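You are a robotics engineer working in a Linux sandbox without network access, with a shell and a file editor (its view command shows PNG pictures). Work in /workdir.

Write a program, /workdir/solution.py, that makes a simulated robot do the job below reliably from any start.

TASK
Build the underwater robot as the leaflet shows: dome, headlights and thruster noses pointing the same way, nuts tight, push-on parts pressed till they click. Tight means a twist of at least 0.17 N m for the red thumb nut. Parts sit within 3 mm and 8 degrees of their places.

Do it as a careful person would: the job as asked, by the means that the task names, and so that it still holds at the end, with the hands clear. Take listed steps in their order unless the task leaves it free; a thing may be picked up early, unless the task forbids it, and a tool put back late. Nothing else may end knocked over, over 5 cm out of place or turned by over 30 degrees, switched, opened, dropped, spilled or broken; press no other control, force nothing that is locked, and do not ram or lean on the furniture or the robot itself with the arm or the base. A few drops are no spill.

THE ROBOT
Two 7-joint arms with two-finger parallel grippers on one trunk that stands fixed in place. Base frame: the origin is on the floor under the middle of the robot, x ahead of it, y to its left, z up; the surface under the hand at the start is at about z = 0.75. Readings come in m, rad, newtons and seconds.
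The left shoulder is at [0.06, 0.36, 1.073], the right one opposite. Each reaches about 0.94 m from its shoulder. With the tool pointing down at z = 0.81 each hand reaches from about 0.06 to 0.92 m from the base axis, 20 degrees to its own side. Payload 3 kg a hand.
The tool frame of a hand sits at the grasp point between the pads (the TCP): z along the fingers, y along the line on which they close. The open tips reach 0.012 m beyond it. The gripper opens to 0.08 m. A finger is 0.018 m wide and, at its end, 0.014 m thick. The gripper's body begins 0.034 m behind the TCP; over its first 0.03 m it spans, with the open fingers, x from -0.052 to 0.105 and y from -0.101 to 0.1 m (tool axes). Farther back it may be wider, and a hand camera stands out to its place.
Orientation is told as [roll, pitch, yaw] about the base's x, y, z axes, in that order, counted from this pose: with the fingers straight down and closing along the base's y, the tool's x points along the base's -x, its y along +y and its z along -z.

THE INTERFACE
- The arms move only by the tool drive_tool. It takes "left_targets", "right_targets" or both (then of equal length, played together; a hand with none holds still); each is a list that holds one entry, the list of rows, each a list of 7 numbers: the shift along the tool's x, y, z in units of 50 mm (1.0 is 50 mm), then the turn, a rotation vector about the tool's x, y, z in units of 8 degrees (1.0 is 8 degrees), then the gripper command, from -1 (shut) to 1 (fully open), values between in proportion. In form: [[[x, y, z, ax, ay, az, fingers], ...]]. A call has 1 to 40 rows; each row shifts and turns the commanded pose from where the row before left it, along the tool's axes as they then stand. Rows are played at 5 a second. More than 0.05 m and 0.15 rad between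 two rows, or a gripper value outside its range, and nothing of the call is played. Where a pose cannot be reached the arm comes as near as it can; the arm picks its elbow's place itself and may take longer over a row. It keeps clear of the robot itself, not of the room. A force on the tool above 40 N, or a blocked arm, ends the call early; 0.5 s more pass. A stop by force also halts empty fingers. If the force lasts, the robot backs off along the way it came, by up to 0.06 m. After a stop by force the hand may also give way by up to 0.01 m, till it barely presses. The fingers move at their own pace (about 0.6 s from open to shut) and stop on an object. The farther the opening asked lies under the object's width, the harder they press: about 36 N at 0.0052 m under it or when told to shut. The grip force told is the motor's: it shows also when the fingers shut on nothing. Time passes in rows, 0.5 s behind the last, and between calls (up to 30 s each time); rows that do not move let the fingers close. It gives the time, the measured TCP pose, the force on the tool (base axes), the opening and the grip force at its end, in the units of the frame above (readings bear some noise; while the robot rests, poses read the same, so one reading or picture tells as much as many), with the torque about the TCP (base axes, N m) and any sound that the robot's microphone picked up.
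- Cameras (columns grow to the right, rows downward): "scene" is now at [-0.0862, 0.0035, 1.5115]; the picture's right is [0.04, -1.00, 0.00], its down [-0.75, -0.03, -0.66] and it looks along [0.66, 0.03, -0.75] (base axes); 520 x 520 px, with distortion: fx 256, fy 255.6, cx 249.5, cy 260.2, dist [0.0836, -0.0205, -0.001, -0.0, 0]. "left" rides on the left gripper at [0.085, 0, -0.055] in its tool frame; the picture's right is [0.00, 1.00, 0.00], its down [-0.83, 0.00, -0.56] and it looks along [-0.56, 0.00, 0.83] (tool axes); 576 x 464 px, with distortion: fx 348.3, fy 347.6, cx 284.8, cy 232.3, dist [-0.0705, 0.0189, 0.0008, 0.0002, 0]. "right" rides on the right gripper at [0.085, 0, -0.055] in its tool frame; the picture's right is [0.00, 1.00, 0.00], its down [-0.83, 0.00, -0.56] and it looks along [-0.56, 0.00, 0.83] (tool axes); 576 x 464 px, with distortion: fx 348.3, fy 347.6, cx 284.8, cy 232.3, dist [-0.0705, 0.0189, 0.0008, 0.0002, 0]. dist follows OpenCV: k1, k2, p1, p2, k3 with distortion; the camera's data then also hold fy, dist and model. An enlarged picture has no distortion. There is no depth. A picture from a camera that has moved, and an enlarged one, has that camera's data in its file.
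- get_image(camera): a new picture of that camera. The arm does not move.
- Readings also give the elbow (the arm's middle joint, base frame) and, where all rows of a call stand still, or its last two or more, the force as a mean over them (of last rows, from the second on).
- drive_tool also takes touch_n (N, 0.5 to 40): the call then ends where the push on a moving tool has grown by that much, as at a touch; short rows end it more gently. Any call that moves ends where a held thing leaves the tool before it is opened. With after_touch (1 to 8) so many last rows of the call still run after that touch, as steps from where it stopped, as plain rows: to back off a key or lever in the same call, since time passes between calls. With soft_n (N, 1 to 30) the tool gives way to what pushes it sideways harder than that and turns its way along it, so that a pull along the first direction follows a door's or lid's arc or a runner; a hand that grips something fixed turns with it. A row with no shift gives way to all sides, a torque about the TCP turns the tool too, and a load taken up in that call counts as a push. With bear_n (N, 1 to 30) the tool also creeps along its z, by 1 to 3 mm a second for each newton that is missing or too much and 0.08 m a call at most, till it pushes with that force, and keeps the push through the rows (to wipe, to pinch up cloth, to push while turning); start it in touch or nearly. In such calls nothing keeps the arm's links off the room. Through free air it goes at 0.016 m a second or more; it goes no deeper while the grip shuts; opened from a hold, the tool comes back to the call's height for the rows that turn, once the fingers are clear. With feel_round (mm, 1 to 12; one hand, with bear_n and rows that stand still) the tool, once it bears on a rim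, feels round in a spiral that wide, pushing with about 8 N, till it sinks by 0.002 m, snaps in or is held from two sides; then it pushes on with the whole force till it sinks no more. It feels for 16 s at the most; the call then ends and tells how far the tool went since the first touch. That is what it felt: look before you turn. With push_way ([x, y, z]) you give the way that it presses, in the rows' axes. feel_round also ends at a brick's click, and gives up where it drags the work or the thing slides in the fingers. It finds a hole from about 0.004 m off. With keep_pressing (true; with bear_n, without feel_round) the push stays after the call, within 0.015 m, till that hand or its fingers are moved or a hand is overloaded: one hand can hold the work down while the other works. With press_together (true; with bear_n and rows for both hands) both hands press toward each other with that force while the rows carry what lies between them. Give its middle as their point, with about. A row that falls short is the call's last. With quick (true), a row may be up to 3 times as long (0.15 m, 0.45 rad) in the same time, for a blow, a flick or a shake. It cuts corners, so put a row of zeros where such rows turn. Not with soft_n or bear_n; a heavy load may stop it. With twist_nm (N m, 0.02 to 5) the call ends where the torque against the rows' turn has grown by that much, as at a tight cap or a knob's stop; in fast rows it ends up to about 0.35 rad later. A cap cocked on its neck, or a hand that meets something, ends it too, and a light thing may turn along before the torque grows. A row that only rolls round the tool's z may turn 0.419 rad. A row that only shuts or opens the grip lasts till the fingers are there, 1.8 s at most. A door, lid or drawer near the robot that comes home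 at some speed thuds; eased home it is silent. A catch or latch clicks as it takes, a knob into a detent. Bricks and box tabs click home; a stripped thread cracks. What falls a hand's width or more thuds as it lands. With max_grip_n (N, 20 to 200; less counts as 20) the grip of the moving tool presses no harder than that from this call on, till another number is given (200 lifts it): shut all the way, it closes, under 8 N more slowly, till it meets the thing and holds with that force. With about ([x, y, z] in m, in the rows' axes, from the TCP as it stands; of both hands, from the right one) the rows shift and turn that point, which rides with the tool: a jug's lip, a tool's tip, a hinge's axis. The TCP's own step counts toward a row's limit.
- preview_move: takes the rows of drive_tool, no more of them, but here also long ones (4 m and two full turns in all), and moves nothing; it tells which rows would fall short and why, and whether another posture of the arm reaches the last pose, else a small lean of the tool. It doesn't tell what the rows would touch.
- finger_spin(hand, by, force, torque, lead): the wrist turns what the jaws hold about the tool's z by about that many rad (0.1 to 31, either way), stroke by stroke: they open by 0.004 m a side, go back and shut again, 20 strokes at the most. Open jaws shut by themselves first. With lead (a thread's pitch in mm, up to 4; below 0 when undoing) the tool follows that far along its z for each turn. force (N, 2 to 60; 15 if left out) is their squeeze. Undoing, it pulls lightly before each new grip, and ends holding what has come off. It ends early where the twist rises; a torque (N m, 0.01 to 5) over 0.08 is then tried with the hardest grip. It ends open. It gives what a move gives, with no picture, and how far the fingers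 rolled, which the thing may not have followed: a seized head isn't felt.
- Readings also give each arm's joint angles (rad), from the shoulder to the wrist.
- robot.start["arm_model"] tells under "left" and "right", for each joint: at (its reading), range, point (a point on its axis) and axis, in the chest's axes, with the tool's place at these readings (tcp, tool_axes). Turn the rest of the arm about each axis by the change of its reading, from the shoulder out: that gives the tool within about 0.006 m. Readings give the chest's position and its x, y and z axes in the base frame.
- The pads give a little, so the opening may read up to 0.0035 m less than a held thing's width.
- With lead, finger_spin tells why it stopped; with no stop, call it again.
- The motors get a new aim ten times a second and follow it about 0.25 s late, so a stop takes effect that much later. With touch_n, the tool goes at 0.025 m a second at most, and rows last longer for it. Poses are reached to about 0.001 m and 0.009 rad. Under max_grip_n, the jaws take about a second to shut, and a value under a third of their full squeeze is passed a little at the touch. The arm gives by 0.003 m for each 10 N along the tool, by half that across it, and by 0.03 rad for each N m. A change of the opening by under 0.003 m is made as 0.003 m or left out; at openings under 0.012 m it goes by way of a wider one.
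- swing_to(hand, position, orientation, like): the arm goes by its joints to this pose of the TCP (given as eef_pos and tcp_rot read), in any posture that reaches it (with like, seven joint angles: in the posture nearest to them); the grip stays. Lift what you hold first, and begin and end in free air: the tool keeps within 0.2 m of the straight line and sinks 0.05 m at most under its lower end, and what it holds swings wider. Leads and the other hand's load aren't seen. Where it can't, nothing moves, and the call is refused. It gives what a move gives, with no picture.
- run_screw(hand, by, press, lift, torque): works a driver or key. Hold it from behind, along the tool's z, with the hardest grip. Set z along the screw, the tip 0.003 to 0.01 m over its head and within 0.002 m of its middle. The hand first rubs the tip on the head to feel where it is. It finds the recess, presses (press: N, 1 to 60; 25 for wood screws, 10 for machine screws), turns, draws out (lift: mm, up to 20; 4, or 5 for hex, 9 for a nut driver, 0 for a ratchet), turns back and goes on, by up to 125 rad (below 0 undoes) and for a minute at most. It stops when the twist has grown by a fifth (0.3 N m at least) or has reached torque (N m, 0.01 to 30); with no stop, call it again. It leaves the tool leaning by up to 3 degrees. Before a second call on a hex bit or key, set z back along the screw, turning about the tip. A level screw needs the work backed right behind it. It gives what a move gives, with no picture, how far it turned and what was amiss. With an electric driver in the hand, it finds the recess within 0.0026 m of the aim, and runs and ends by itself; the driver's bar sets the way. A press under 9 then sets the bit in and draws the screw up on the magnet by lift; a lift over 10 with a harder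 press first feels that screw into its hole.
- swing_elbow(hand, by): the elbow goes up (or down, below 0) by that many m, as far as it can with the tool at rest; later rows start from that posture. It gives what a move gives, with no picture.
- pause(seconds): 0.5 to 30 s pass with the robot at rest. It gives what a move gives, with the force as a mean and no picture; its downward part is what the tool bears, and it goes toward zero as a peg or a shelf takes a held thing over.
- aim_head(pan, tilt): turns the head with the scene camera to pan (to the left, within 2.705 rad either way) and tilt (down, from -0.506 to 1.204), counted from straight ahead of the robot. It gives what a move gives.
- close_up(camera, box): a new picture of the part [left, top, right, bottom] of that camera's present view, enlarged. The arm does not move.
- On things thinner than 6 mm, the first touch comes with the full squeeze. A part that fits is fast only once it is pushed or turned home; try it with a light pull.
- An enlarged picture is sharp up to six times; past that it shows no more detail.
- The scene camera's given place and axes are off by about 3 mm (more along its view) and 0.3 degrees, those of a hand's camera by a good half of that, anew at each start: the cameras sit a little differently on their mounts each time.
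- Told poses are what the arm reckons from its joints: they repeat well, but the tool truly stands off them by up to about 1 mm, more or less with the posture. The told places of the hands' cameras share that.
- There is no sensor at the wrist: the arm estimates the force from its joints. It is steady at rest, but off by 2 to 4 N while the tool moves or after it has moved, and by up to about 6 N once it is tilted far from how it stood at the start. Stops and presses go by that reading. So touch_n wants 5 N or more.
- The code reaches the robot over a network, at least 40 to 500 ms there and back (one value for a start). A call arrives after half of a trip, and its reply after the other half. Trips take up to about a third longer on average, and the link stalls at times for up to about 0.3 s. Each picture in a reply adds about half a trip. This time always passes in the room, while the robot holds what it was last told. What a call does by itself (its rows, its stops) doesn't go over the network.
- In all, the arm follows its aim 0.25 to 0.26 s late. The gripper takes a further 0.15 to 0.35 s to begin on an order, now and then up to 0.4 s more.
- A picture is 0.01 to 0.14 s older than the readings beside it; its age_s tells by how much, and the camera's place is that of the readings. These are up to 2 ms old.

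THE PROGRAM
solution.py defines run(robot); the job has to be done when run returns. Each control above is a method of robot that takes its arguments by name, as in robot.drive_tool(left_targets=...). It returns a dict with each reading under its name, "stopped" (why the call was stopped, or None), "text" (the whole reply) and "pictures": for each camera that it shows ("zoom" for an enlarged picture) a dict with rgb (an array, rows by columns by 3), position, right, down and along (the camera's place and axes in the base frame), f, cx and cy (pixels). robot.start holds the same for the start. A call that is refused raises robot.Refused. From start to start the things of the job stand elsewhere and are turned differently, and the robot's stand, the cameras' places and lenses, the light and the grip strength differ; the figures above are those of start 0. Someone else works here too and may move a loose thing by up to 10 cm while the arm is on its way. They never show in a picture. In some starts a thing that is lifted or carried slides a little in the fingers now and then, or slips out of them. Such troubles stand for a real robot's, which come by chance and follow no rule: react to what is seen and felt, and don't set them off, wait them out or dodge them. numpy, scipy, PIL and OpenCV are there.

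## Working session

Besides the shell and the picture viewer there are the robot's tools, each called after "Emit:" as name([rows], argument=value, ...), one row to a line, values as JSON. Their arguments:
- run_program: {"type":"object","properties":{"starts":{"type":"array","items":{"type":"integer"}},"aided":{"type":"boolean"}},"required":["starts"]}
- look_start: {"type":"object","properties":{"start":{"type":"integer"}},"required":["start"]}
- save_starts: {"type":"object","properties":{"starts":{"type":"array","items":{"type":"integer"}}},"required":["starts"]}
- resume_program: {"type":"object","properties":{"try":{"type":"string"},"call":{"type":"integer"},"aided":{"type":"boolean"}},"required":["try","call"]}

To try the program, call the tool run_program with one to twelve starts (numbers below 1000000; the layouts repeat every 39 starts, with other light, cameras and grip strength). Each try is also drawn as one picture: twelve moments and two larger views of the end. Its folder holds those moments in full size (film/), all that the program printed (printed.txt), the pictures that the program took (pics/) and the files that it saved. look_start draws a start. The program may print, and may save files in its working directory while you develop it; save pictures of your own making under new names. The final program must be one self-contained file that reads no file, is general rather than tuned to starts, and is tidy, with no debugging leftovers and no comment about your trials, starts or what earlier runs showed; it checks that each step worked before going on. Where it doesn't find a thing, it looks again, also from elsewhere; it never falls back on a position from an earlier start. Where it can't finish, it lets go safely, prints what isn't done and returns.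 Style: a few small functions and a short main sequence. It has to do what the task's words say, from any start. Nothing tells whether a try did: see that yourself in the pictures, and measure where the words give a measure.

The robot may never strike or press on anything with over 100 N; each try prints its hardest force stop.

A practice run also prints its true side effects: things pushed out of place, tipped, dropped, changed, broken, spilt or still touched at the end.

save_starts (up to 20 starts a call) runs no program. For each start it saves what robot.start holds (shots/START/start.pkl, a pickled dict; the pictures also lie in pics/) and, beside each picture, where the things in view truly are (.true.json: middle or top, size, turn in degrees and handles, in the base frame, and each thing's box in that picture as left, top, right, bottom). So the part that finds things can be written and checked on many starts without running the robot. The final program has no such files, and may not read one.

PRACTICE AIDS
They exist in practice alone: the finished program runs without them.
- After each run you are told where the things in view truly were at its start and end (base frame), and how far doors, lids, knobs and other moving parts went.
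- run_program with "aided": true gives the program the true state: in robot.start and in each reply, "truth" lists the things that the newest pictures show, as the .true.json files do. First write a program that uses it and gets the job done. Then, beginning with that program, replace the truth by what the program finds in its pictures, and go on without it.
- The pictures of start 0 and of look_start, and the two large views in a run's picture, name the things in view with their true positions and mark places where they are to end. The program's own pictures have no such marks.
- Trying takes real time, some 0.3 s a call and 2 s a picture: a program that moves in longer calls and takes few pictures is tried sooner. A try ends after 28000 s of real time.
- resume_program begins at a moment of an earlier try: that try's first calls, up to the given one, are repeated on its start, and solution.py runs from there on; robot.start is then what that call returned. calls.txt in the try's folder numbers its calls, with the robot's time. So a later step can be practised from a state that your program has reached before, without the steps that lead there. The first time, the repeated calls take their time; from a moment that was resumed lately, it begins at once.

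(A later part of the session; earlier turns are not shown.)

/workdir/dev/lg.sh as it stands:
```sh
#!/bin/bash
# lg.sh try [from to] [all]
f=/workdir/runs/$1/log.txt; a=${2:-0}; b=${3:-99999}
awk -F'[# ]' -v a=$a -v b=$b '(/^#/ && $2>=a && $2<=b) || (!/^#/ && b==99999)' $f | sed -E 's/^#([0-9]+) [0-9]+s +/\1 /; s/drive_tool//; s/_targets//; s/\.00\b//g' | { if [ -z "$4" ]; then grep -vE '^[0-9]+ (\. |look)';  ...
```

```bash
cd /workdir; cat src/3_arm.py; cat dev/wrap.py; cat dev/build.py
```

```text
# ---------------------------------------------------------------- the arms

OPEN, CAMERA, GAZE = 0.08, np.array([0.085, 0, -0.055]), np.array([-0.56, 0, 0.828])


def raised(T, by):
    return flat(z=by) @ T


def backed(T, by):
    """The tool's pose T, drawn back along the fingers."""
    return T @ flat(z=-by)


def looking_down(x, y, height, heading):
    """The tool's pose that has its camera look straight down on (x, y)."""
    return flat(x, y, TABLE + height, heading) @ pose(turn=(0, 0.595, 0)) @ DOWN @ pose(-CAMERA)


class Arm:
    """One arm with its gripper and camera.  T is the tool's pose as last read, aim as last commanded."""

    def __init__(self, robot, side):
        self.robot, self.side, self.sign = robot, side, 1 if side == "left" else -1
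        self.shoulder = np.add(robot.start["chest position"], robot.start["arm_model"][side]["point"][0])
        self.home = flat(0.43, 0.45 * self.sign, 1.08) @ DOWN
        self.posture = [0.1 * self.sign, -0.3, 0.1 * self.sign, 2.4, 0, 1.0, 0.2 * self.sign]
        self.mount, self.paint, self.opening, self.snapped = np.eye(4), None, OPEN, False
        self.read(robot.start)

    def read(self, reply):
        turn = Rotation.from_euler("xyz", reply[self.side + "_tcp_rot"]).as_rotvec()
        self.T = self.aim = pose(reply[self.side + "_eef_pos"], turn) @ DOWN
        self.twist = reply[self.side + "_torque"][2]
        self.gap = reply[self.side + "_finger_gap"]
        self.stopped = reply["stopped"] or ("out of reach" if "out of reach" in reply["text"] else None)
        self.snapped |= bool(re.search("heard:.*(snap|click)", reply["text"]))

    def call(self, control, **arguments):
        try:
            reply = getattr(self.robot, control)(**arguments)
        except self.robot.Refused as refusal:
            raise Trouble(f"{control} was refused: {refusal}")
        self.read(reply)
        return reply

    def wrist(self, T):
        """Where the forearm ends when the tool is at T."""
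        flange = backed(T, 0.207)[:3, 3]
        inward = self.shoulder - flange
        return flange + 0.088 * unit(inward - (inward @ T[:3, 2]) * T[:3, 2])

    def mid_range(self, place):
        """The heading that the hand has at this place with its wrist halfway between the stops."""
        x, y, _ = place - self.shoulder
        return np.arctan2(y, x) - self.sign * np.pi / 4

    def heading(self, T):
        """The hand's heading at T, counted without passing the wrist's stop, and its offset from mid-range."""
        middle = self.mid_range(T[:3, 3])
        offset = wrap(yaw_of(T @ DOWN) - middle)
        return middle + offset, offset

    def reaches(self, T, slack=1.5 * MM):
        return norm(self.wrist(T) - self.shoulder) < 0.7194 - slack and abs(self.heading(T)[1]) < 2.7

    def line(self, A, B, pace=1.0):
        """Poses from A to B, one for each row."""
        ends = []
        for T in (A, B):
            heading = self.heading(T)[0]
            ends.append(np.r_[T[:3, 3], turn_of(T @ DOWN @ flat(yaw=-heading)), heading])
        way = ends[1] - ends[0]
        rows = max(norm(way[:3]) / 0.045, (norm(way[3:6]) + abs(way[6])) / 0.135, 1e-6) / pace
        return [pose(p[:3], p[3:6]) @ flat(yaw=p[6]) @ DOWN for p in np.linspace(*ends, int(np.ceil(rows)) + 1)[1:]]

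    def drive(self, poses, **options):
        """Plays one row for each pose; tells whether the last was reached without a stop."""
        steps = [inv(A) @ B for A, B in zip([self.aim] + poses, poses)]
        rows = [np.r_[S[:3, 3] / 0.05, turn_of(S) / np.radians(8), 2 * self.opening / OPEN - 1].tolist() for S in steps]
        for i in range(0, len(rows), 40):
            self.call("drive_tool", **{self.side + "_targets": [rows[i:i + 40]]}, **options)
            if self.stopped:
                return False
        self.aim = poses[-1]
        return True

    def move(self, *goals, pace=1.0, **options):
        return self.drive([T for A, B in zip((self.aim,) + goals, goals) for T in self.line(A, B, pace)], **options)

    def unwind(self):
        """Goes home by the joints, to the posture that the arm had at the start."""
        self.call("swing_to", hand=self.side, position=self.home[:3, 3].tolist(), orientation=[0, 0, 0], like=self.posture)

    def grip(self, opening):
        self.opening = min(opening, OPEN)
        self.drive([self.aim])

    def press(self, force, **options):
        """Pushes straight down, then eases off again."""
        self.drive([self.aim] * 5, bear_n=force, push_way=(-self.T[2, :3]).tolist(), **options)
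        self.drive([raised(self.aim, 6 * MM)], touch_n=5)
        self.aim = self.T

    def settle(self):
        """Lets the arm come to rest, and learns how far it stays from its aim (half of it, if that is little)."""
        aim = self.aim
        self.call("pause", seconds=0.6)
        miss, share = inv(aim) @ self.T, 0.5 if apart(aim, self.T) < 1.5 * MM else 1
        self.aim = aim @ pose(miss[:3, 3] * share, turn_of(miss) * share)

    def look(self):
        self.settle()
        picture = self.robot.get_image(camera=self.side)["pictures"][self.side]
        view = View(picture, self.mount, self.T, self.gap, self.paint)
        self.paint = view.paint
        return view




# ================================================================ DEV WRAPPER
import pickle as _pk, base64 as _b64, time as _time, traceback as _tb, json as _json
_log = open('log.txt', 'w'); _N = [0, 0.0]; _truth = {}
def _fmt(a):
    if isinstance(a, (float, np.floating)): return f'{a:.2f}'
    if isinstance(a, np.ndarray): return '[' + ' '.join(f'{v:.2f}' for v in a.ravel()) + ']'
    return str(a)
def NOTE(*a):
    _log.write(f'#{_N[0]} {_N[1]:.0f}s ' + ' '.join(map(_fmt, a)) + '\n'); _log.flush()
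_call = Arm.call
_KEYS = ('clock', 'left_', 'right_', 'chest', 'head pan')
def _call2(self, control, **kw):
    _N[0] += 1
    r = _call(self, control, **kw); _N[1] = r['clock']
    extra = ' | '.join(l for l in r['text'].split('\n') if l and not l.startswith(_KEYS + ('stopped',)) and 'joints allow' not in l)
    o = {k: (len(v[0]) if k.endswith('targets') else v) for k, v in kw.items()}
    NOTE('   .', control, o, self.T[:3, 3] / MM, np.degrees(np.array(r[self.side + '_tcp_rot'])), 'gap', self.gap / MM, 'F', np.array(r[self.side + '_contact_force']), 'Tz', float(r[self.side + '_torque'][2]) * 100, 'q', np.array(r[self.side + '_joint angles']), 'STOP ' + str(self.stopped).split(';')[0][11:] if self.stopped else '', extra if control != 'get_image' else '')
    if 'truth' in r and r['truth']: _truth['now'] = r['truth']
    return r
Arm.call = _call2
def _state(bench):
    idx = lambda b: None if b is None else (b.side if isinstance(b, Arm) else bench.things.index(b))
    d = {k: v for k, v in vars(bench).items() if k not in ('arms', 'things')}
    d['things'] = [(KINDS.index(t.kind), t.seat, idx(t.base), t.lost) for t in bench.things]
    d['arms'] = [(a.mount, a.opening, a.shoulder, a.paint) for a in bench.arms]
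    return d
def _restore(bench, d):
    for k, v in d.items():
        if k not in ('arms', 'things'): setattr(bench, k, v)
    bench.things = [Thing(KINDS[k], T) for k, T, *_ in d['things']]
    for t, (_, _, b, lost) in zip(bench.things, d['things']):
        t.lost = lost
        t.base = None if b is None else next(a for a in bench.arms if a.side == b) if isinstance(b, str) else bench.things[b]
    for a, v in zip(bench.arms, d['arms']): a.mount, a.opening, a.shoulder, a.paint = v
_states = {}; _B = [None]; _looks = {}
def _save(tag):
    _states[_N[0]] = (tag, _state(_B[0])); _pk.dump(_states, open('states.pkl', 'wb'))
_look = Arm.look
def _look2(self):
    v = _look(self); _N[0] += 1; NOTE('   look', self.side); _save('look ' + self.side); return v
Arm.look = _look2
def _traced(name, show=None):
    f = globals()[name]
    def g(*a, **k):
        d = [x.kind.name + ('@' + _fmt(x.T[:3, 3] / MM) + _fmt(np.degrees(yaw_of(x.T))) + (f' lean {np.degrees(lean_of(x.T)):.0f}' if x.fallen else '') if isinstance(x, Thing) else _fmt(x.T[:2, 3] / MM)) if isinstance(x, Seat) or isinstance(x, Thing) and x.seat is not None else
             f'{x.arm.side} cost {x.cost:.1f} tilt {np.degrees(lean_of(x.grasp.T @ DOWN)):.0f} w {x.grasp.width / MM:.0f} to {_fmt(x.target[:3, 3] / MM)} lean {np.degrees(lean_of(x.target)):.0f}' if isinstance(x, Move) else '' for x in a]
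        if name in ('install', 'prepare'): _save(name)
        NOTE('>', name, *[x for x in d if x]); return f(*a, **k)
    globals()[name] = g
for _n in TRACED: _traced(_n)
_fit = fit_edges
def fit_edges(view, model, T, others=(), doubt=STANDING, *a, **k):
    R = _fit(view, model, T, others, doubt, *a, **k)
    if 1e-5 < doubt[2] < 5 * MM:
        D = inv(T) @ R[0]
        NOTE('   fit', next(kk.name for kk in KINDS if kk.model is model), 'moved', D[:3, 3] / MM, np.degrees(turn_of(D)), 'share', R[1].mean())
    return R
_measure = measure; _chk = check_loose
def check_loose(bench, view, wanted=None):
    global measure
    def m(view, kind, T, others, *a, **k):
        F = _measure(view, kind, T, others, *a, **k); s, e, R = F
        if s < 0.6 or apart(T, R) > 3 * MM or wanted and kind is wanted.kind: NOTE('   seen', kind.name, R[:3, 3] / MM, 'moved', (R - T)[:3, 3] / MM, np.degrees(wrap(yaw_of(R) - yaw_of(T))), 'score', s, e)
        return F
    measure = m
    try: return _chk(bench, view, wanted)
    finally: measure = _measure
_Bench = Bench.__init__
def _init(self, robot):
    _Bench(self, robot); _B[0] = self
    if RESUME: _restore(self, _pk.loads(_b64.b64decode(RESUME[1]))); _N[0] = RESUME[0]
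Bench.__init__ = _init
_run = run
def run(robot):
    t0 = _time.process_time()
    if RESUME and 'arm_model' not in robot.start:
        robot.start['arm_model'] = {s: {'point': [[0.06, y, 0]]} for s, y in (('left', .36), ('right', -.36))}
    try: (EXPERIMENT if 'EXPERIMENT' in globals() else _run)(robot)
    except Exception: NOTE(_tb.format_exc()); print(_tb.format_exc()[-150:])
    _save('end'); NOTE('cpu', _time.process_time() - t0)
"""build.py [final] [try call] [exp=file] [skip=n]"""
import sys,glob,pickle,base64,re
a=sys.argv[1:]
src=''.join(open(f).read() for f in sorted(glob.glob('/workdir/src/*.py')))
if a==['final']:
    src=''.join(l for l in src.splitlines(True) if not l.strip().startswith('NOTE('))
    open('/workdir/solution.py','w').write(src); sys.exit()
opt=dict(x.split('=') for x in a if '=' in x); a=[x for x in a if '=' not in x]
res='None'
if a:
    st=pickle.load(open(f'/workdir/runs/{a[0]}/states.pkl','rb')); n=int(a[1]); print(st[n][0])
    res=repr((n,base64.b64encode(pickle.dumps(st[n][1])).decode()))
tr=[n for n in 'take put_down move_aside bring_frame install prepare overview look_round insert'.split() if f'def {n}(' in src]
src+=f'\nRESUME={res}\nTRACED={tr}\n'
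if 'skip' in opt: src+=f'LEAFLET=LEAFLET[{opt["skip"]}:]\n'
src+=open('/workdir/dev/wrap.py').read()
if 'exp' in opt: src+=open(opt['exp']).read()
open('/workdir/solution.py','w').write(src)
```

Emit:
resume_program(try="022_start40", call=323)

```text
start 40: the program ran to its end; ended at 831 s after 112 calls; force stops 0; side effects: none; picture: runs/023_start40/film.png
truly, at the start (base frame, m): vehicle frame middle [0.783, 0.077, 0.794], turned -89.0 degrees; pressure hull middle [0.911, -0.199, 0.779], turned -66.0 degrees; vehicle deck middle [0.816, 0.356, 0.767], turned -94.0 degrees; ballast weight middle [0.776, -0.068, 0.764], turned -103.0 degrees; ballast weight middle [0.795, -0.14, 0.764], turned -96.0 degrees; battery pack middle [0.796, -0.293, 0.768], turned -107.0 degrees; thruster middle [0.666, 0.005, 0.774], turned -127.0 degrees; headlight middle [0.714, -0.222, 0.769], turned -125.0 degrees; red thumb nut middle [0.658, -0.082, 0.757], turned -75.0 degrees; propeller middle [0.704, -0.15, 0.759], turned -81.0 degrees; propeller guard middle [0.616, 0.165, 0.764], turned -110.0 degrees; float middle [0.684, 0.243, 0.766], turned -88.0 degrees; float middle [0.598, 0.293, 0.766], turned -105.0 degrees; thruster middle [0.6, -0.138, 0.774], turned -85.0 degrees; headlight middle [0.599, -0.228, 0.769], turned -90.0 degrees; red thumb nut middle [0.718, -0.073, 0.757], turned -116.0 degrees
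truly, at the end (base frame, m): vehicle frame middle [0.624, 0.06, 0.794], turned -89.0 degrees; pressure hull middle [0.625, 0.034, 0.792], turned -89.0 degrees; vehicle deck middle [0.625, 0.06, 0.843], turned -89.0 degrees; ballast weight middle [0.67, 0.038, 0.778], turned -27.0 degrees; ballast weight middle [0.579, 0.037, 0.778], turned -155.0 degrees; red thumb nut middle [0.654, -0.107, 0.757], turned -75.0 degrees; propeller middle [0.704, -0.15, 0.759], turned -81.0 degrees; propeller guard middle [0.687, 0.405, 0.764], turned -110.0 degrees; float middle [0.684, 0.243, 0.766], turned -88.0 degrees; float middle [0.598, 0.293, 0.766], turned -105.0 degrees; thruster middle [0.578, 0.132, 0.789], turned -90.0 degrees; headlight middle [0.58, -0.018, 0.783], turned -89.0 degrees; red thumb nut middle [0.673, 0.088, 0.844], turned -9.0 degrees; propeller guard middle [0.641, 0.479, 0.764], turned -85.0 degrees; float middle [0.693, 0.312, 0.766], turned -99.0 degrees; float middle [0.597, 0.407, 0.766], turned -85.0 degrees
```

```bash
cd /workdir; cat src/4_plan.py src/5_bench.py
```

```text
# ---------------------------------------------------------------- planning

HOVER = 0.05
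Grasp = namedtuple("Grasp", "T width cost")
Move = namedtuple("Move", "cost arm grasp target")


@lru_cache
def hand_boxes(opening):
    """The hand as boxes in the tool's frame: their lowest and highest corners, and their front corners."""
    w = opening / MM / 2
    boxes = [(-21, 21, -102, 102, -34), (-33, 33, -102, 102, -50), (-52, 0, -17, 17, -44), (70, 105, -14, 14, -47),
             (0, 105, -16, 16, -60), (-55, 55, -55, 55, -105)]
    for inner, outer, front in [(w, w + 15, 12), (w, w + 21, -7), (w, w + 27, -14)]:
        boxes += [(-10, 10, inner, outer, front), (-10, 10, -outer, -inner, front)]
    x0, x1, y0, y1, front = np.array(boxes).T * MM
    corners = np.vstack([np.c_[x, y, front] for x in (x0, x1) for y in (y0, y1)])
    return np.c_[x0, y0, front * 0 - 0.25], np.c_[x1, y1, front], corners


def hand_corners(T, opening):
    return apply(T, hand_boxes(opening)[2])


def clears_table(T, opening):
    return -T[2, 2] > 0.53 and hand_corners(T, opening)[:, 2].min() > TABLE + 2 * MM


def clearance(T, opening, points):
    """The least distance of the points from the hand at T, or on its way there along the fingers."""
    low, high, _ = hand_boxes(opening)
    points = apply(inv(T), points)
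    points = points[(abs(points[:, :2]) < 0.125).all(1) & (points[:, 2] < 0.03)][:, None]
    return norm(np.maximum(0, np.maximum(low - points, points - high)), axis=-1).min(initial=0.02)


@lru_cache
def grasps_of(kind, fallen=False):
    """The hand's poses round a part, in the part's frame.  A slanted hand may use a corner of its pads."""
    grasps = []
    for rank, (point, width, heading, *rolls) in enumerate(kind.grips + kind.low_grips * fallen):
        headings = range(0, 360, 15) if heading is None else (heading, heading + 180)
        tilts = range(-180, 180, 6) if fallen else range(-49, 50, 7)
        for roll, yaw, tilt in np.radians(list(product(rolls or [0], headings, tilts))):
            T = pose(np.array(point) * MM, (roll, 0, 0)) @ flat(yaw=yaw) @ pose(turn=(0, tilt, 0))
            for shift, depth in [(0, 7)] + [(-6, 9.5), (6, 9.5)] * int(fallen or lean_of(T) > 0.55):
                grasps.append(Grasp(T @ flat(shift * MM, 0, depth * MM) @ DOWN, width * MM, 0.3 * rank + abs(shift) / 3))
    return [grasp for grasp in grasps if clearance(grasp.T, grasp.width + 8 * MM, kind.model.cloud) > 1.5 * MM]


def cloud_of(things):
    return np.vstack([thing.cloud for thing in things] + [np.zeros((1, 3))])


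def hand_cost(arm, T, opening, points, need):
    """How awkward it is for the hand to be at T among the points; infinite with under `need` to spare."""
    if not (clears_table(T, opening) and all(map(arm.reaches, (T, backed(T, HOVER), raised(T, HOVER))))):
        return np.inf
    corners, wrist = hand_corners(T, opening), arm.wrist(T)
    behind = corners[:, 0] - max(0.885, T[0, 3] + 0.045) - 0.3 * (corners[:, 2] - TABLE)
    under = points[norm(points[:, :2] - wrist[:2], axis=1) < 0.15, 2].max(initial=TABLE)
    room = clearance(T, opening, points) if behind.max() < 0 and wrist[2] - under > 0.07 else 0
    if room < need:
        return np.inf
    return max(0, 12 * MM / room - 1) + 0.1 * arm.heading(T)[1] ** 2 + 2.5 * lean_of(T @ DOWN)


def ways_to_take(bench, thing, others, upright=False, spare=8 * MM):
    """The grasps with which the thing can be picked up, as moves without a target, best first.

    After failed tries the order is stirred, so that other grasps get their turn.
    """
    points, ways = cloud_of(others), []
    points = points[norm(points - thing.middle, axis=1) < 0.4]
    for arm, grasp in product(bench.arms, grasps_of(thing.kind, thing.fallen)):
        if not upright or grasp.T[2, 2] < -0.9999:
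            cost = hand_cost(arm, thing.T @ grasp.T, grasp.width + spare, points, spare / 4)
            ways.append(Move(cost + grasp.cost + bench.failures * bench.dice.random(), arm, grasp, None))
    return sorted((way for way in ways if way.cost < np.inf), key=lambda way: way.cost)


def best_move(ways, targets, points):
    """Of these ways to take a thing, the best that can also put it at one of the targets, or None."""
    best, known = Move(np.inf, None, None, None), {}
    points = points[norm(points - targets[0][:3, 3], axis=1) < 0.4]
    for way, target in product(ways, targets):
        if way.cost >= best.cost:
            break
        T = target @ way.grasp.T
        key = way.arm, way.grasp.width, (T * 2000).round().astype(int).tobytes()
        if key not in known:
            known[key] = hand_cost(way.arm, T, way.grasp.width + 4 * MM, points, 1 * MM)
        if way.cost + known[key] < best.cost:
            best = way._replace(cost=way.cost + known[key], target=target)
    return best if best.arm else None


def gap_to_frame(points, sites):
    """How far the points lie from the outline of the frame at the nearest of these sites, seen from above."""
    beyond = [abs(apply(inv(site), points)[..., :2]) - [0.11, 0.068] for site in sites]
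    return norm(np.maximum(0, beyond), axis=-1).min(0)


def frame_way(bench, site):
    """Poses of the frame on its way to the site."""
    return [pose((bench.the(FRAME).T - site)[:3, 3] * share) @ site for share in (0, 0.3, 0.6)]


def rests(thing, ways):
    """Ways to set a thing down, centred on the origin: upright, or as much nearer to that as these grasps may get it."""
    lean, toppled_about = lean_of(thing.T), unit(np.cross(thing.T[2, :3], [0, 0, 1]))
    axes = np.unique(np.round([side * way.grasp.T[:3, 1] for way in ways for side in (1, -1)] + [toppled_about], 3), axis=0)
    leaning = [pose(turn=axis * angle) for angle in np.arange(0.15, lean - 0.5, 0.15) for axis in axes if abs(axis[2]) < 0.1]
    for T in [np.eye(4)] + leaning + [thing.T] * int(lean > 0.5):
        yield pose(-np.r_[apply(T, thing.model.centre)[:2], apply(T, thing.model.cloud)[:, 2].min()]) @ T


def table_merit(bench, thing, avoid):
    """For each cell of the table, how good it is to put the thing there; far below zero where it must not be."""
    cells, others = CELLS.reshape(-1, 3), bench.others(thing)
    edge, room = inland(cells, bench.outline), KDTree(cloud_of(others)[:, :2]).query(cells[:, :2])[0]
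    site = gap_to_frame(cells, bench.kept_free + [bench.the(FRAME).T])
    toppled = lean_of(thing.T) > 0.5
    merit = 6 * np.minimum(room, 0.15 if toppled else 0.03) + 3 * np.minimum(site, 0.06) + 2 * np.minimum(edge, 0.07)
    merit -= 6 * toppled * np.maximum(0, bench.stretch(cells) - 0.66)
    merit[(edge < (0.05 if toppled else 0.015)) | (room < 0.012) | (site < 0.035)] = -100
    for point in avoid:
        merit[norm(cells[:, :2] - point[:2], axis=1) < 0.15] = -100
    for far in (other.middle for other in others if bench.stretch(other.middle) > 0.8 and other in bench.loose()):
        shoulder = min((arm.shoulder for arm in bench.arms), key=lambda shoulder: norm(shoulder - far))
        merit -= 0.2 * (norm((cells - far - 0.12 * unit(shoulder - far))[:, :2], axis=1) < 0.17)
    return merit.reshape(CELLS.shape[:2]).astype(np.float32)


def free_places(bench, thing, rest, merit):
    """Poses on the table where the thing, lying as `rest`, is out of the way and within reach, best first."""
    places, spots = [], CELLS[::3, ::3]
    for yaw in yaw_of(thing.T) + np.radians(range(0, 360, 30)):
        T, footprint = flat(yaw=yaw) @ rest, np.zeros((61, 61), np.uint8)
        cv2.fillConvexPoly(footprint, cv2.convexHull((30.5 + apply(T, thing.model.cloud)[:, :2] / CELL).astype(np.int32)), 1)
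        cost = norm(spots - thing.middle, axis=2) + 0.02 * abs(wrap(yaw - yaw_of(thing.T))) - cv2.erode(merit, footprint)[::3, ::3]
        good = (cost < 10) & (bench.stretch(spots) < 0.77)
        places += [(c, spot, T) for c, spot in zip(cost[good], spots[good])]
    places.sort(key=lambda place: place[0])
    return [flat(*spot) @ T for _, spot, T in places[:60] + places[60::len(places) // 200 + 1]]


def move_to_free_place(bench, thing, ways, avoid=(), onward=()):
    """One of these ways to take a thing, with a free place to set it down, or None.

    If `onward` ways are given, one of them has to be able to take it on from there.
    """
    others, merit = bench.others(thing), table_merit(bench, thing, avoid)
    points = cloud_of(others)
    for rest in rests(thing, ways):
        fit = [way for way in ways if clears_table(raised(rest, TABLE) @ way.grasp.T, way.grasp.width + 4 * MM)][:200]
        for place in free_places(bench, thing, rest, merit) if fit else ():
            costs = (hand_cost(way.arm, place @ way.grasp.T, way.grasp.width + 8 * MM, points, 4 * MM) for way in onward[:40])
            move = (not onward or any(cost < np.inf for cost in costs)) and best_move(fit, [place], points)
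            if move:
                return move
    return None


def hindrance(bench, thing, spared):
    """A loose part that keeps the hands from the thing, and the places that must stay free for them."""
    loose, options = [other for other in bench.loose() if other is not thing and other not in spared], []
    for way in ways_to_take(bench, thing, bench.others(thing, *loose))[:100]:
        T = thing.T @ way.grasp.T
        hindering = [other for other in loose if hand_cost(way.arm, T, way.grasp.width + 8 * MM, other.cloud, 2 * MM) == np.inf]
        if hindering:
            options.append((len(hindering), hindering[0], [T[:3, 3], way.arm.wrist(T)]))
    if not options:
        raise Trouble(f"there is no way to move the {thing.kind.name}")
    return min(options, key=lambda option: option[0])[1:]


# ---------------------------------------------------------------- knowing the bench

class Bench:
    """The two arms and what is known of the table and the parts."""

    def __init__(self, robot):
        self.arms = [Arm(robot, "right"), Arm(robot, "left")]
        self.things = [Thing(kind) for kind in KINDS for _ in range(kind.count)]
        self.outline, self.kept_free, self.failures, self.dice = None, [], 0, np.random.default_rng(0)

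    def the(self, kind):
        return next(thing for thing in self.things if thing.kind is kind)

    def others(self, *things):
        return [thing for thing in self.things if thing not in things and not thing.lost]

    def loose(self, kind=None):
        return [thing for thing in self.others(self.the(FRAME)) if thing.base is None and kind in (None, thing.kind)]

    def fallen(self):
        return [thing for thing in self.loose() if thing.fallen]

    def fitted(self):
        return [thing for thing in self.things if isinstance(thing.base, Thing)]

    def missing(self):
        return [thing for thing in self.things if thing.lost]

    def held(self, arm):
        return next((thing for thing in self.things if thing.base is arm), None)

    def stretch(self, points, arms=None):
        """How far the nearer arm has to reach out to each point."""
        return np.min([norm(points[..., :2] - arm.shoulder[:2], axis=-1) for arm in arms or self.arms], 0)


def park(bench, arm):
    if apart(arm.T, arm.home) > 0.02:
        fly(bench, arm, arm.home)
        arm.unwind()


def travel(bench, arm, goal):
    """Takes the hand to the goal, with the other arm out of the way."""
    park(bench, bench.arms[arm is bench.arms[0]])
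    fly(bench, arm, goal)


def fly(bench, arm, goal):
    """Goes up, across and down to the goal, clear of everything."""
    held = bench.held(arm)
    points = cloud_of(bench.others(held))
    load = apply(held.seat, held.model.cloud[::5]) if held else np.zeros((1, 3))
    height = TABLE
    for T in [arm.T] + arm.line(arm.T, goal):
        top = points[norm(points[:, :2] - T[:2, 3], axis=1) < 0.14, 2].max(initial=TABLE)
        lowest = min(hand_corners(T, OPEN)[:, 2].min(), apply(T, load)[:, 2].min(), arm.wrist(T)[2] - 0.1)
        height = max(height, top + 0.015 + T[2, 3] - lowest)
    way = [raised(T, max(0, height - T[2, 3])) for T in (arm.aim, goal)]
    if not arm.move(way[0], way[0], way[1], way[1], goal, pace=0.5 if held else 1):
        raise Trouble(f"the {arm.side} arm was stopped on its way: {arm.stopped}")


def overview(bench, x, shift):
    """Four pictures of the table from above, which also tell how the cameras sit on the hands."""
    views = []
    for arm, ys in zip(bench.arms, [(-0.02, -0.24), (0.17, 0.38)]):
        for y in ys:
            arm.opening = OPEN
            travel(bench, arm, looking_down(x, y + shift, 0.42, np.pi))
            views.append(arm.look())
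        arm.mount = fit_mount(views[-2:])
    return views


def look_round(bench, kind, spot):
    """Close pictures of a spot from three sides, as far as the nearer arm gets round it."""
    arm, others = min(bench.arms, key=lambda arm: norm(arm.shoulder - spot)), bench.others()
    points, poses, views = cloud_of(others), [], []
    for far, roll, pitch, heading in product((0.16, 0.24), (-0.5, 0, 0.5), (-0.2, 0, 0.3, 0.6), np.arange(0, 6.2, np.pi / 8)):
        T = flat(*spot, heading) @ pose(turn=(roll, pitch, 0)) @ DOWN @ pose(-CAMERA - (far + 1.5 * kind.model.radius) * GAZE)
        hidden = any(thing.model.hides(apply(inv(thing.T) @ T, CAMERA), apply(inv(thing.T), spot[None]))[0]
                     for thing in others if norm(thing.middle - spot) > 0.01)
        cost = hand_cost(arm, T, OPEN, points, 15 * MM)
        poses += [(0.05 * cost + 2 * far + hidden, T)] * int(cost < np.inf)
    for side in circle(0.6, 3) if poses else ():
        arm.opening = OPEN
        travel(bench, arm, min(poses, key=lambda p: p[0] + norm(p[1][:2, :3] @ GAZE - side))[1])
        views.append(arm.look())
    if not views:
        raise Trouble(f"there is no way to look at the {kind.name}")
    return views


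def check_frame(bench, views):
    """Finds the frame, with all that is on it, if it is not where it is thought to be."""
    frame, on_it = bench.the(FRAME), bench.fitted()
    solids = [(colour, apply(inv(frame.T) @ thing.T, rings), edges) for thing in on_it for colour, rings, edges in thing.model.solids]
    whole = Kind("frame", 1, GREY if bench.the(DECK) in on_it else DARK, 1, frame.model.solids + solids, [])
    others = bench.others(frame, *on_it)
    if frame.lost or max(measure([view], whole, frame.T, others).score for view in views) < 0.55:
        T = detect(views, whole, others)
        frame.seat, frame.lost = frame.seat if T is None else T, T is None


def find_upright(bench, views, kind):
    """The pose of a part that stands in the overview; which way a thruster points is seen from close by."""
    T = detect(views, kind, bench.others())
    if T is None or kind is not THRUSTER:
        return T
    views = look_round(bench, kind, apply(T, kind.model.centre))
    fits = [measure(views, kind, either, bench.others()) for either in turned(T, 2)]
    NOTE('nose', np.array([fit[:2] for fit in fits]))
    return max(fits, key=lambda fit: fit.score).T


def find_anyhow(bench, views, thing):
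    """The pose of a lost part that may have fallen, from close looks at the likeliest spots."""
    kind, others = thing.kind, bench.others()
    for spot in likely_spots(views, kind, others, bench.outline, thing.middle, 0.2):
        close = look_round(bench, kind, spot)
        T = identify(close, kind, next(likely_spots(close, kind, others, bench.outline, spot, 0.06), spot), others)
        if T is not None:
            return T
    return None


def find(bench, views, thing):
    T = find_upright(bench, views, thing.kind) if thing.seat is None or thing.kind is DECK else None
    if T is None and thing.seat is not None:
        T = find_anyhow(bench, views, thing)
    if T is not None:
        thing.T, thing.lost = T, False


def survey(bench):
    """Looks over the table, from other places if need be, till every part is known."""
    for x, shift in [(0.74, 0), (0.66, 0.08), (0.8, -0.08)]:
        views = overview(bench, x, shift + 0.01 * bench.failures)
        bench.outline = table_outline(views) if bench.outline is None else bench.outline
        check_frame(bench, views)
        for view in views:
            check_loose(bench, view)
        for thing in bench.missing() if not bench.the(FRAME).lost else ():
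            find(bench, views, thing)
        if not bench.missing():
            return
    raise Trouble("not found: " + ", ".join(thing.kind.name for thing in bench.missing()))


def check_loose(bench, view, wanted=None):
    """Measures the wanted part and the loose ones that the view shows well; forgets those that are gone."""
    for thing in bench.loose() + [wanted] * (wanted is bench.the(FRAME)):
        others = bench.others(thing)
        clear = unit(view.eye - thing.middle)[2] > 0.6 and view.shows(thing.cloud[::7], others).mean() > 0.85
        if thing is wanted or clear and not thing.fallen:
            fit = measure([view], thing.kind, thing.T, others, least=0.2)
            if fit.score > 0.45 or thing is wanted and fit.edges > 0.7:
                thing.T = fit.T
            elif thing is wanted or fit.score < 0.15 and fit.edges < 0.6:
                thing.forget()
    if wanted and bench.missing():
        raise Trouble(f"a {bench.missing()[0].kind.name} is not where it was")
```

```bash
cd /workdir; W=170 dev/lg.sh 023_start40 | cut -c1-170 | head -90
```

```text
323 > install thumb nut[-28 50]
323 > take thumb nut@[612.14 -182.41 750]0 right cost 0.7 tilt 0 w 24 to [668.20 88.63 829.28] lean 0
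328 seen thumb nut [612 -181.71 750] moved [-0.14 0.71 0] -0 score 0.86 0.88
331 > insert thumb nut@[612 -181.71 750]0 deck@[618.48 60.13 825.28]-89.43
334 fit deck moved [-2.16 0.51 0.93] [0 0 -1.67] share 0.45
334 fit deck moved [-0.19 4.30 2.32] [-0 0 0.15] share 0.93
334 fit thumb nut moved [0.80 -0.22 0.12] [-0 -0 -0.03] share 0.96
334 fit thumb nut moved [1.32 0.46 -0.10] [0.96 -0.55 -0.02] share 0.99
337 fit deck moved [0.12 0.07 0.07] [-0 0 -0.04] share 0.92
337 fit deck moved [0.12 0.08 0.06] [-0 0 -0.03] share 0.92
337 fit thumb nut moved [0.40 -0.04 0.11] [0 0 0] share 0.99
337 fit thumb nut moved [0.62 0.35 0.02] [0.96 -0.55 -0.01] share 0.99
340 insert thumb nut off [0.72 -0.22 5.48]
341 stroke -2.40 0.15 None
347 stroke -0.09 0.17 stopped in row 20 (right hand): the torque grew by the amount asked; the commanded pose is now the measured one
348 stop yaw 75.92 Tz 17
350 open yaw 75.92 Tz 16
353 fit deck moved [-0.33 -0.20 0.13] [0 -0 0.15] share 0.93
353 fit deck moved [-0.33 -0.20 0.13] [0 -0 0.15] share 0.94
353 frame yaw -89.16
356 open yaw 80.90 Tz 15
358 shut yaw 80.90 Tz 11
360 fwd0 yaw 79.87 Tz 7
362 fwd1 yaw 78.90 Tz 6
364 fwd2 yaw 77.58 Tz -2
366 fwd3 yaw 76.49 Tz 4
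368 fwd4 yaw 75.52 Tz 7
370 fwd5 yaw 74.20 Tz 13
372 fwd6 yaw 73.22 Tz 4
374 fwd7 yaw 71.79 Tz 2
376 fwd8 yaw 70.87 Tz 0
378 fwd9 yaw 69.50 Tz -5
380 fwd10 yaw 68.58 Tz -2
382 fwd11 yaw 67.21 Tz 10
384 open yaw 67.21 Tz 8
387 fit deck moved [-0.23 1.09 -0.14] [0 0 -0.06] share 0.93
387 fit deck moved [-0.23 1.09 -0.14] [0 0 -0.06] share 0.93
387 frame yaw -89.22
390 open yaw 81.30 Tz 22
392 shut yaw 81.30 Tz 23
394 back0 yaw 82.28 Tz 20
396 back1 yaw 83.31 Tz 10
398 back2 yaw 84.68 Tz 0
400 back3 yaw 85.71 Tz 4
402 back4 yaw 87.09 Tz 1
404 back5 yaw 88.18 Tz 7
406 back6 yaw 89.21 Tz 12
408 back7 yaw 90.58 Tz 1
410 back8 yaw 91.62 Tz 3
412 back9 yaw 92.59 Tz 1
414 back10 yaw 93.68 Tz 18
416 back11 yaw 95.11 Tz 9
418 back12 yaw 96.20 Tz 18
420 back13 yaw 97.17 Tz 2
422 open yaw 97.17 Tz 5
425 fit deck moved [-0.17 1.38 0.28] [0 -0 -0.04] share 0.95
425 fit deck moved [-0.17 1.37 0.28] [0 -0 -0.04] share 0.95
425 frame yaw -89.26
428 open yaw 81.59 Tz 12
430 shut yaw 81.70 Tz 6
435 fit deck moved [-0.07 0.99 -0.11] [0 -0 0.03] share 0.94
435 fit deck moved [-0.07 0.99 -0.11] [0 -0 0.03] share 0.94
435 fit thumb nut moved [-0.95 0.47 3.92] [1.10 -0.46 0.05] share 0.91
435 verify thumb nut [-0.95 0.47 3.92] [1.10 -0.46 0.05] 0.91
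435 cpu 3.37
```

```bash
cd /workdir; grep -v '   fit' runs/023_start40/log.txt | sed -n '15,60p' | cut -c1-260
```

```text
#334 686s    look right
#335 688s    . drive_tool {'right_targets': 1} [672.00 88.10 867.90] [0.00 0.23 61.08] gap 23.40 F [-2.10 1.30 1.10] Tz 0.00 q [0.45 0.93 0.28 1.20 -0.26 1.05 -0.32]  
#336 689s    . pause {'seconds': 0.6} [672.10 88.20 868.60] [0.00 0.23 61.08] gap 23.40 F [-1.60 1.10 1.00] Tz 1.00 q [0.45 0.93 0.28 1.20 -0.26 1.05 -0.32]  
#337 689s    look right
#338 690s    . drive_tool {'right_targets': 2} [672.20 88.70 861.70] [0.00 0.23 61.08] gap 23.40 F [-0.10 0.00 1.60] Tz 23.00 q [0.45 0.94 0.28 1.20 -0.26 1.04 -0.31]  
#339 692s    . pause {'seconds': 0.6} [672.20 88.60 862.00] [0.00 0.23 61.02] gap 23.40 F [0.00 0.10 1.50] Tz 22.00 q [0.45 0.94 0.28 1.20 -0.26 1.04 -0.31]  
#340 694s    . drive_tool {'right_targets': 10, 'touch_n': 8} [672.20 88.40 855.50] [-0.11 0.11 60.68] gap 23.40 F [-1.30 0.00 1.50] Tz 8.00 q [0.45 0.95 0.28 1.20 -0.26 1.03 -0.31] STOP row 8 (right hand): the force on the tool changed by as much as was asked
#340 694s insert thumb nut off [0.72 -0.22 5.48]
#341 698s    . drive_tool {'right_targets': 16, 'twist_nm': 0.25} [672.20 86.40 855.20] [-0.29 0.29 -56.38] gap 23.40 F [-2.50 -3.20 1.50] Tz 15.00 q [0.68 0.93 -0.07 1.21 0.07 1.01 1.58]  
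#341 698s stroke -2.40 0.15 None
#342 700s    . drive_tool {'right_targets': 1} [671.60 88.90 855.10] [-0.29 0.17 -56.38] gap 32.30 F [-1.10 -0.10 0.90] Tz 15.00 q [0.68 0.93 -0.07 1.20 0.07 1.02 1.58]  
#343 701s    . drive_tool {'right_targets': 1} [671.70 88.90 868.20] [-0.29 0.17 -56.38] gap 32.30 F [-1.20 0.70 1.20] Tz 0.00 q [0.68 0.91 -0.07 1.20 0.07 1.04 1.58]  
#344 709s    . drive_tool {'right_targets': 36} [671.30 88.00 868.50] [-0.06 -0.11 -141.00] gap 32.30 F [0.20 1.30 0.70] Tz 0.00 q [0.21 1.03 0.67 1.18 -0.63 1.13 -2.92]  
#345 710s    . drive_tool {'right_targets': 1, 'touch_n': 8} [671.50 88.60 850.90] [-0.11 -0.23 -141.18] gap 32.30 F [-1.00 -0.40 0.00] Tz 4.00 q [0.22 1.06 0.66 1.18 -0.64 1.11 -2.91]  
#346 711s    . drive_tool {'right_targets': 1} [671.70 88.30 850.70] [0.00 -0.23 -141.18] gap 23.60 F [0.10 -1.10 0.20] Tz 6.00 q [0.22 1.06 0.66 1.18 -0.64 1.11 -2.91]  
#347 716s    . drive_tool {'right_targets': 36, 'twist_nm': 0.25} [671.20 87.20 850.30] [0.11 -0.11 75.92] gap 23.60 F [-3.20 -0.60 0.30] Tz 17.00 q [0.43 0.95 0.30 1.22 -0.28 1.02 -0.56] STOP row 20 (right hand): the torque grew by the amount asked 
#347 716s stroke -0.09 0.17 stopped in row 20 (right hand): the torque grew by the amount asked; the commanded pose is now the measured one
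#348 718s    . pause {'seconds': 1.0} [671.20 87.20 850.30] [0.00 -0.11 75.92] gap 23.60 F [-3.20 -0.50 0.10] Tz 17.00 q [0.43 0.95 0.30 1.22 -0.28 1.02 -0.56]  
#348 718s stop yaw 75.92 Tz 17.00
#349 719s    . drive_tool {'right_targets': 1} [671.20 87.10 850.30] [0.11 -0.11 75.92] gap 31.50 F [-2.70 -0.20 0.30] Tz 16.00 q [0.43 0.95 0.30 1.22 -0.28 1.02 -0.56]  
#350 721s    . pause {'seconds': 1.0} [671.20 87.10 850.30] [0.00 -0.11 75.92] gap 31.50 F [-2.60 -0.30 0.20] Tz 16.00 q [0.43 0.95 0.30 1.22 -0.28 1.02 -0.56]  
#350 721s open yaw 75.92 Tz 16.00
#351 722s    . drive_tool {'right_targets': 2} [671.40 87.50 900.70] [0.00 -0.11 75.92] gap 31.50 F [-2.60 1.10 0.80] Tz -1.00 q [0.42 0.88 0.31 1.21 -0.27 1.09 -0.57]  
#352 724s    . pause {'seconds': 0.6} [671.40 87.50 900.40] [0.11 -0.11 75.92] gap 31.50 F [-2.40 1.30 0.50] Tz -1.00 q [0.43 0.88 0.31 1.21 -0.27 1.09 -0.57]  
#353 724s    look right
#353 724s frame yaw -89.16
#354 725s    . drive_tool {'right_targets': 1} [672.50 89.10 900.20] [0.00 -0.11 80.90] gap 31.50 F [-1.70 1.10 1.50] Tz -17.00 q [0.42 0.89 0.33 1.19 -0.28 1.10 -0.65]  
#355 728s    . drive_tool {'right_targets': 2, 'touch_n': 8} [672.30 89.30 850.50] [0.00 -0.11 80.90] gap 31.50 F [-2.30 -1.20 1.90] Tz 16.00 q [0.43 0.96 0.31 1.20 -0.29 1.02 -0.65]  
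#356 729s    . pause {'seconds': 1.0} [672.50 89.10 849.90] [0.00 -0.11 80.90] gap 31.50 F [-2.30 -0.80 1.90] Tz 15.00 q [0.43 0.96 0.31 1.20 -0.30 1.02 -0.65]  
#356 729s open yaw 80.90 Tz 15.00
#357 730s    . drive_tool {'right_targets': 1} [672.00 89.60 849.90] [0.00 -0.11 80.90] gap 23.60 F [-4.00 -0.70 1.90] Tz 12.00 q [0.43 0.96 0.31 1.20 -0.29 1.02 -0.65]  
#358 732s    . pause {'seconds': 1.0} [672.00 89.60 849.90] [0.00 -0.11 80.90] gap 23.60 F [-4.00 -0.60 1.80] Tz 11.00 q [0.43 0.96 0.31 1.20 -0.29 1.02 -0.65]  
#358 732s shut yaw 80.90 Tz 11.00
#359 733s    . drive_tool {'right_targets': 1} [672.00 89.60 849.90] [0.00 -0.11 79.87] gap 23.60 F [-2.70 0.20 2.30] Tz 7.00 q [0.43 0.96 0.31 1.20 -0.29 1.02 -0.63]  
#360 734s    . pause {'seconds': 1.0} [672.00 89.60 849.90] [0.00 -0.11 79.87] gap 23.60 F [-2.00 0.00 2.30] Tz 7.00 q [0.43 0.96 0.31 1.20 -0.29 1.02 -0.63]  
#360 734s fwd0 yaw 79.87 Tz 7.00
#361 736s    . drive_tool {'right_targets': 1} [672.00 89.60 849.90] [0.00 -0.11 78.90] gap 23.60 F [-1.60 -1.10 1.20] Tz 6.00 q [0.43 0.96 0.30 1.20 -0.29 1.02 -0.61]  
#362 737s    . pause {'seconds': 1.0} [672.00 89.60 849.90] [0.00 -0.11 78.90] gap 23.60 F [-1.60 -1.10 1.30] Tz 6.00 q [0.43 0.96 0.30 1.20 -0.29 1.02 -0.61]  
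#362 737s fwd1 yaw 78.90 Tz 6.00
#363 738s    . drive_tool {'right_targets': 1} [672.00 89.60 849.90] [0.00 -0.11 77.58] gap 23.60 F [-1.10 -0.20 1.20] Tz -1.00 q [0.43 0.96 0.30 1.20 -0.29 1.02 -0.59]  
#364 740s    . pause {'seconds': 1.0} [672.00 89.60 849.90] [0.00 -0.11 77.58] gap 23.60 F [-1.00 -0.20 1.30] Tz -2.00 q [0.43 0.96 0.30 1.20 -0.29 1.02 -0.59]  
#364 740s fwd2 yaw 77.58 Tz -2.00
#365 740s    . drive_tool {'right_targets': 1} [672.10 89.60 849.90] [0.00 -0.11 76.49] gap 23.60 F [-1.20 -0.50 1.20] Tz 4.00 q [0.44 0.96 0.30 1.20 -0.28 1.02 -0.57]  
#366 742s    . pause {'seconds': 1.0} [672.10 89.60 849.90] [0.00 -0.11 76.49] gap 23.60 F [-1.30 -0.60 1.10] Tz 4.00 q [0.44 0.96 0.30 1.20 -0.28 1.02 -0.57]  
#366 742s fwd3 yaw 76.49 Tz 4.00
#367 743s    . drive_tool {'right_targets': 1} [672.10 89.60 849.90] [0.00 -0.11 75.52] gap 23.60 F [-2.00 0.50 1.20] Tz 8.00 q [0.44 0.96 0.29 1.20 -0.28 1.02 -0.56]  
```

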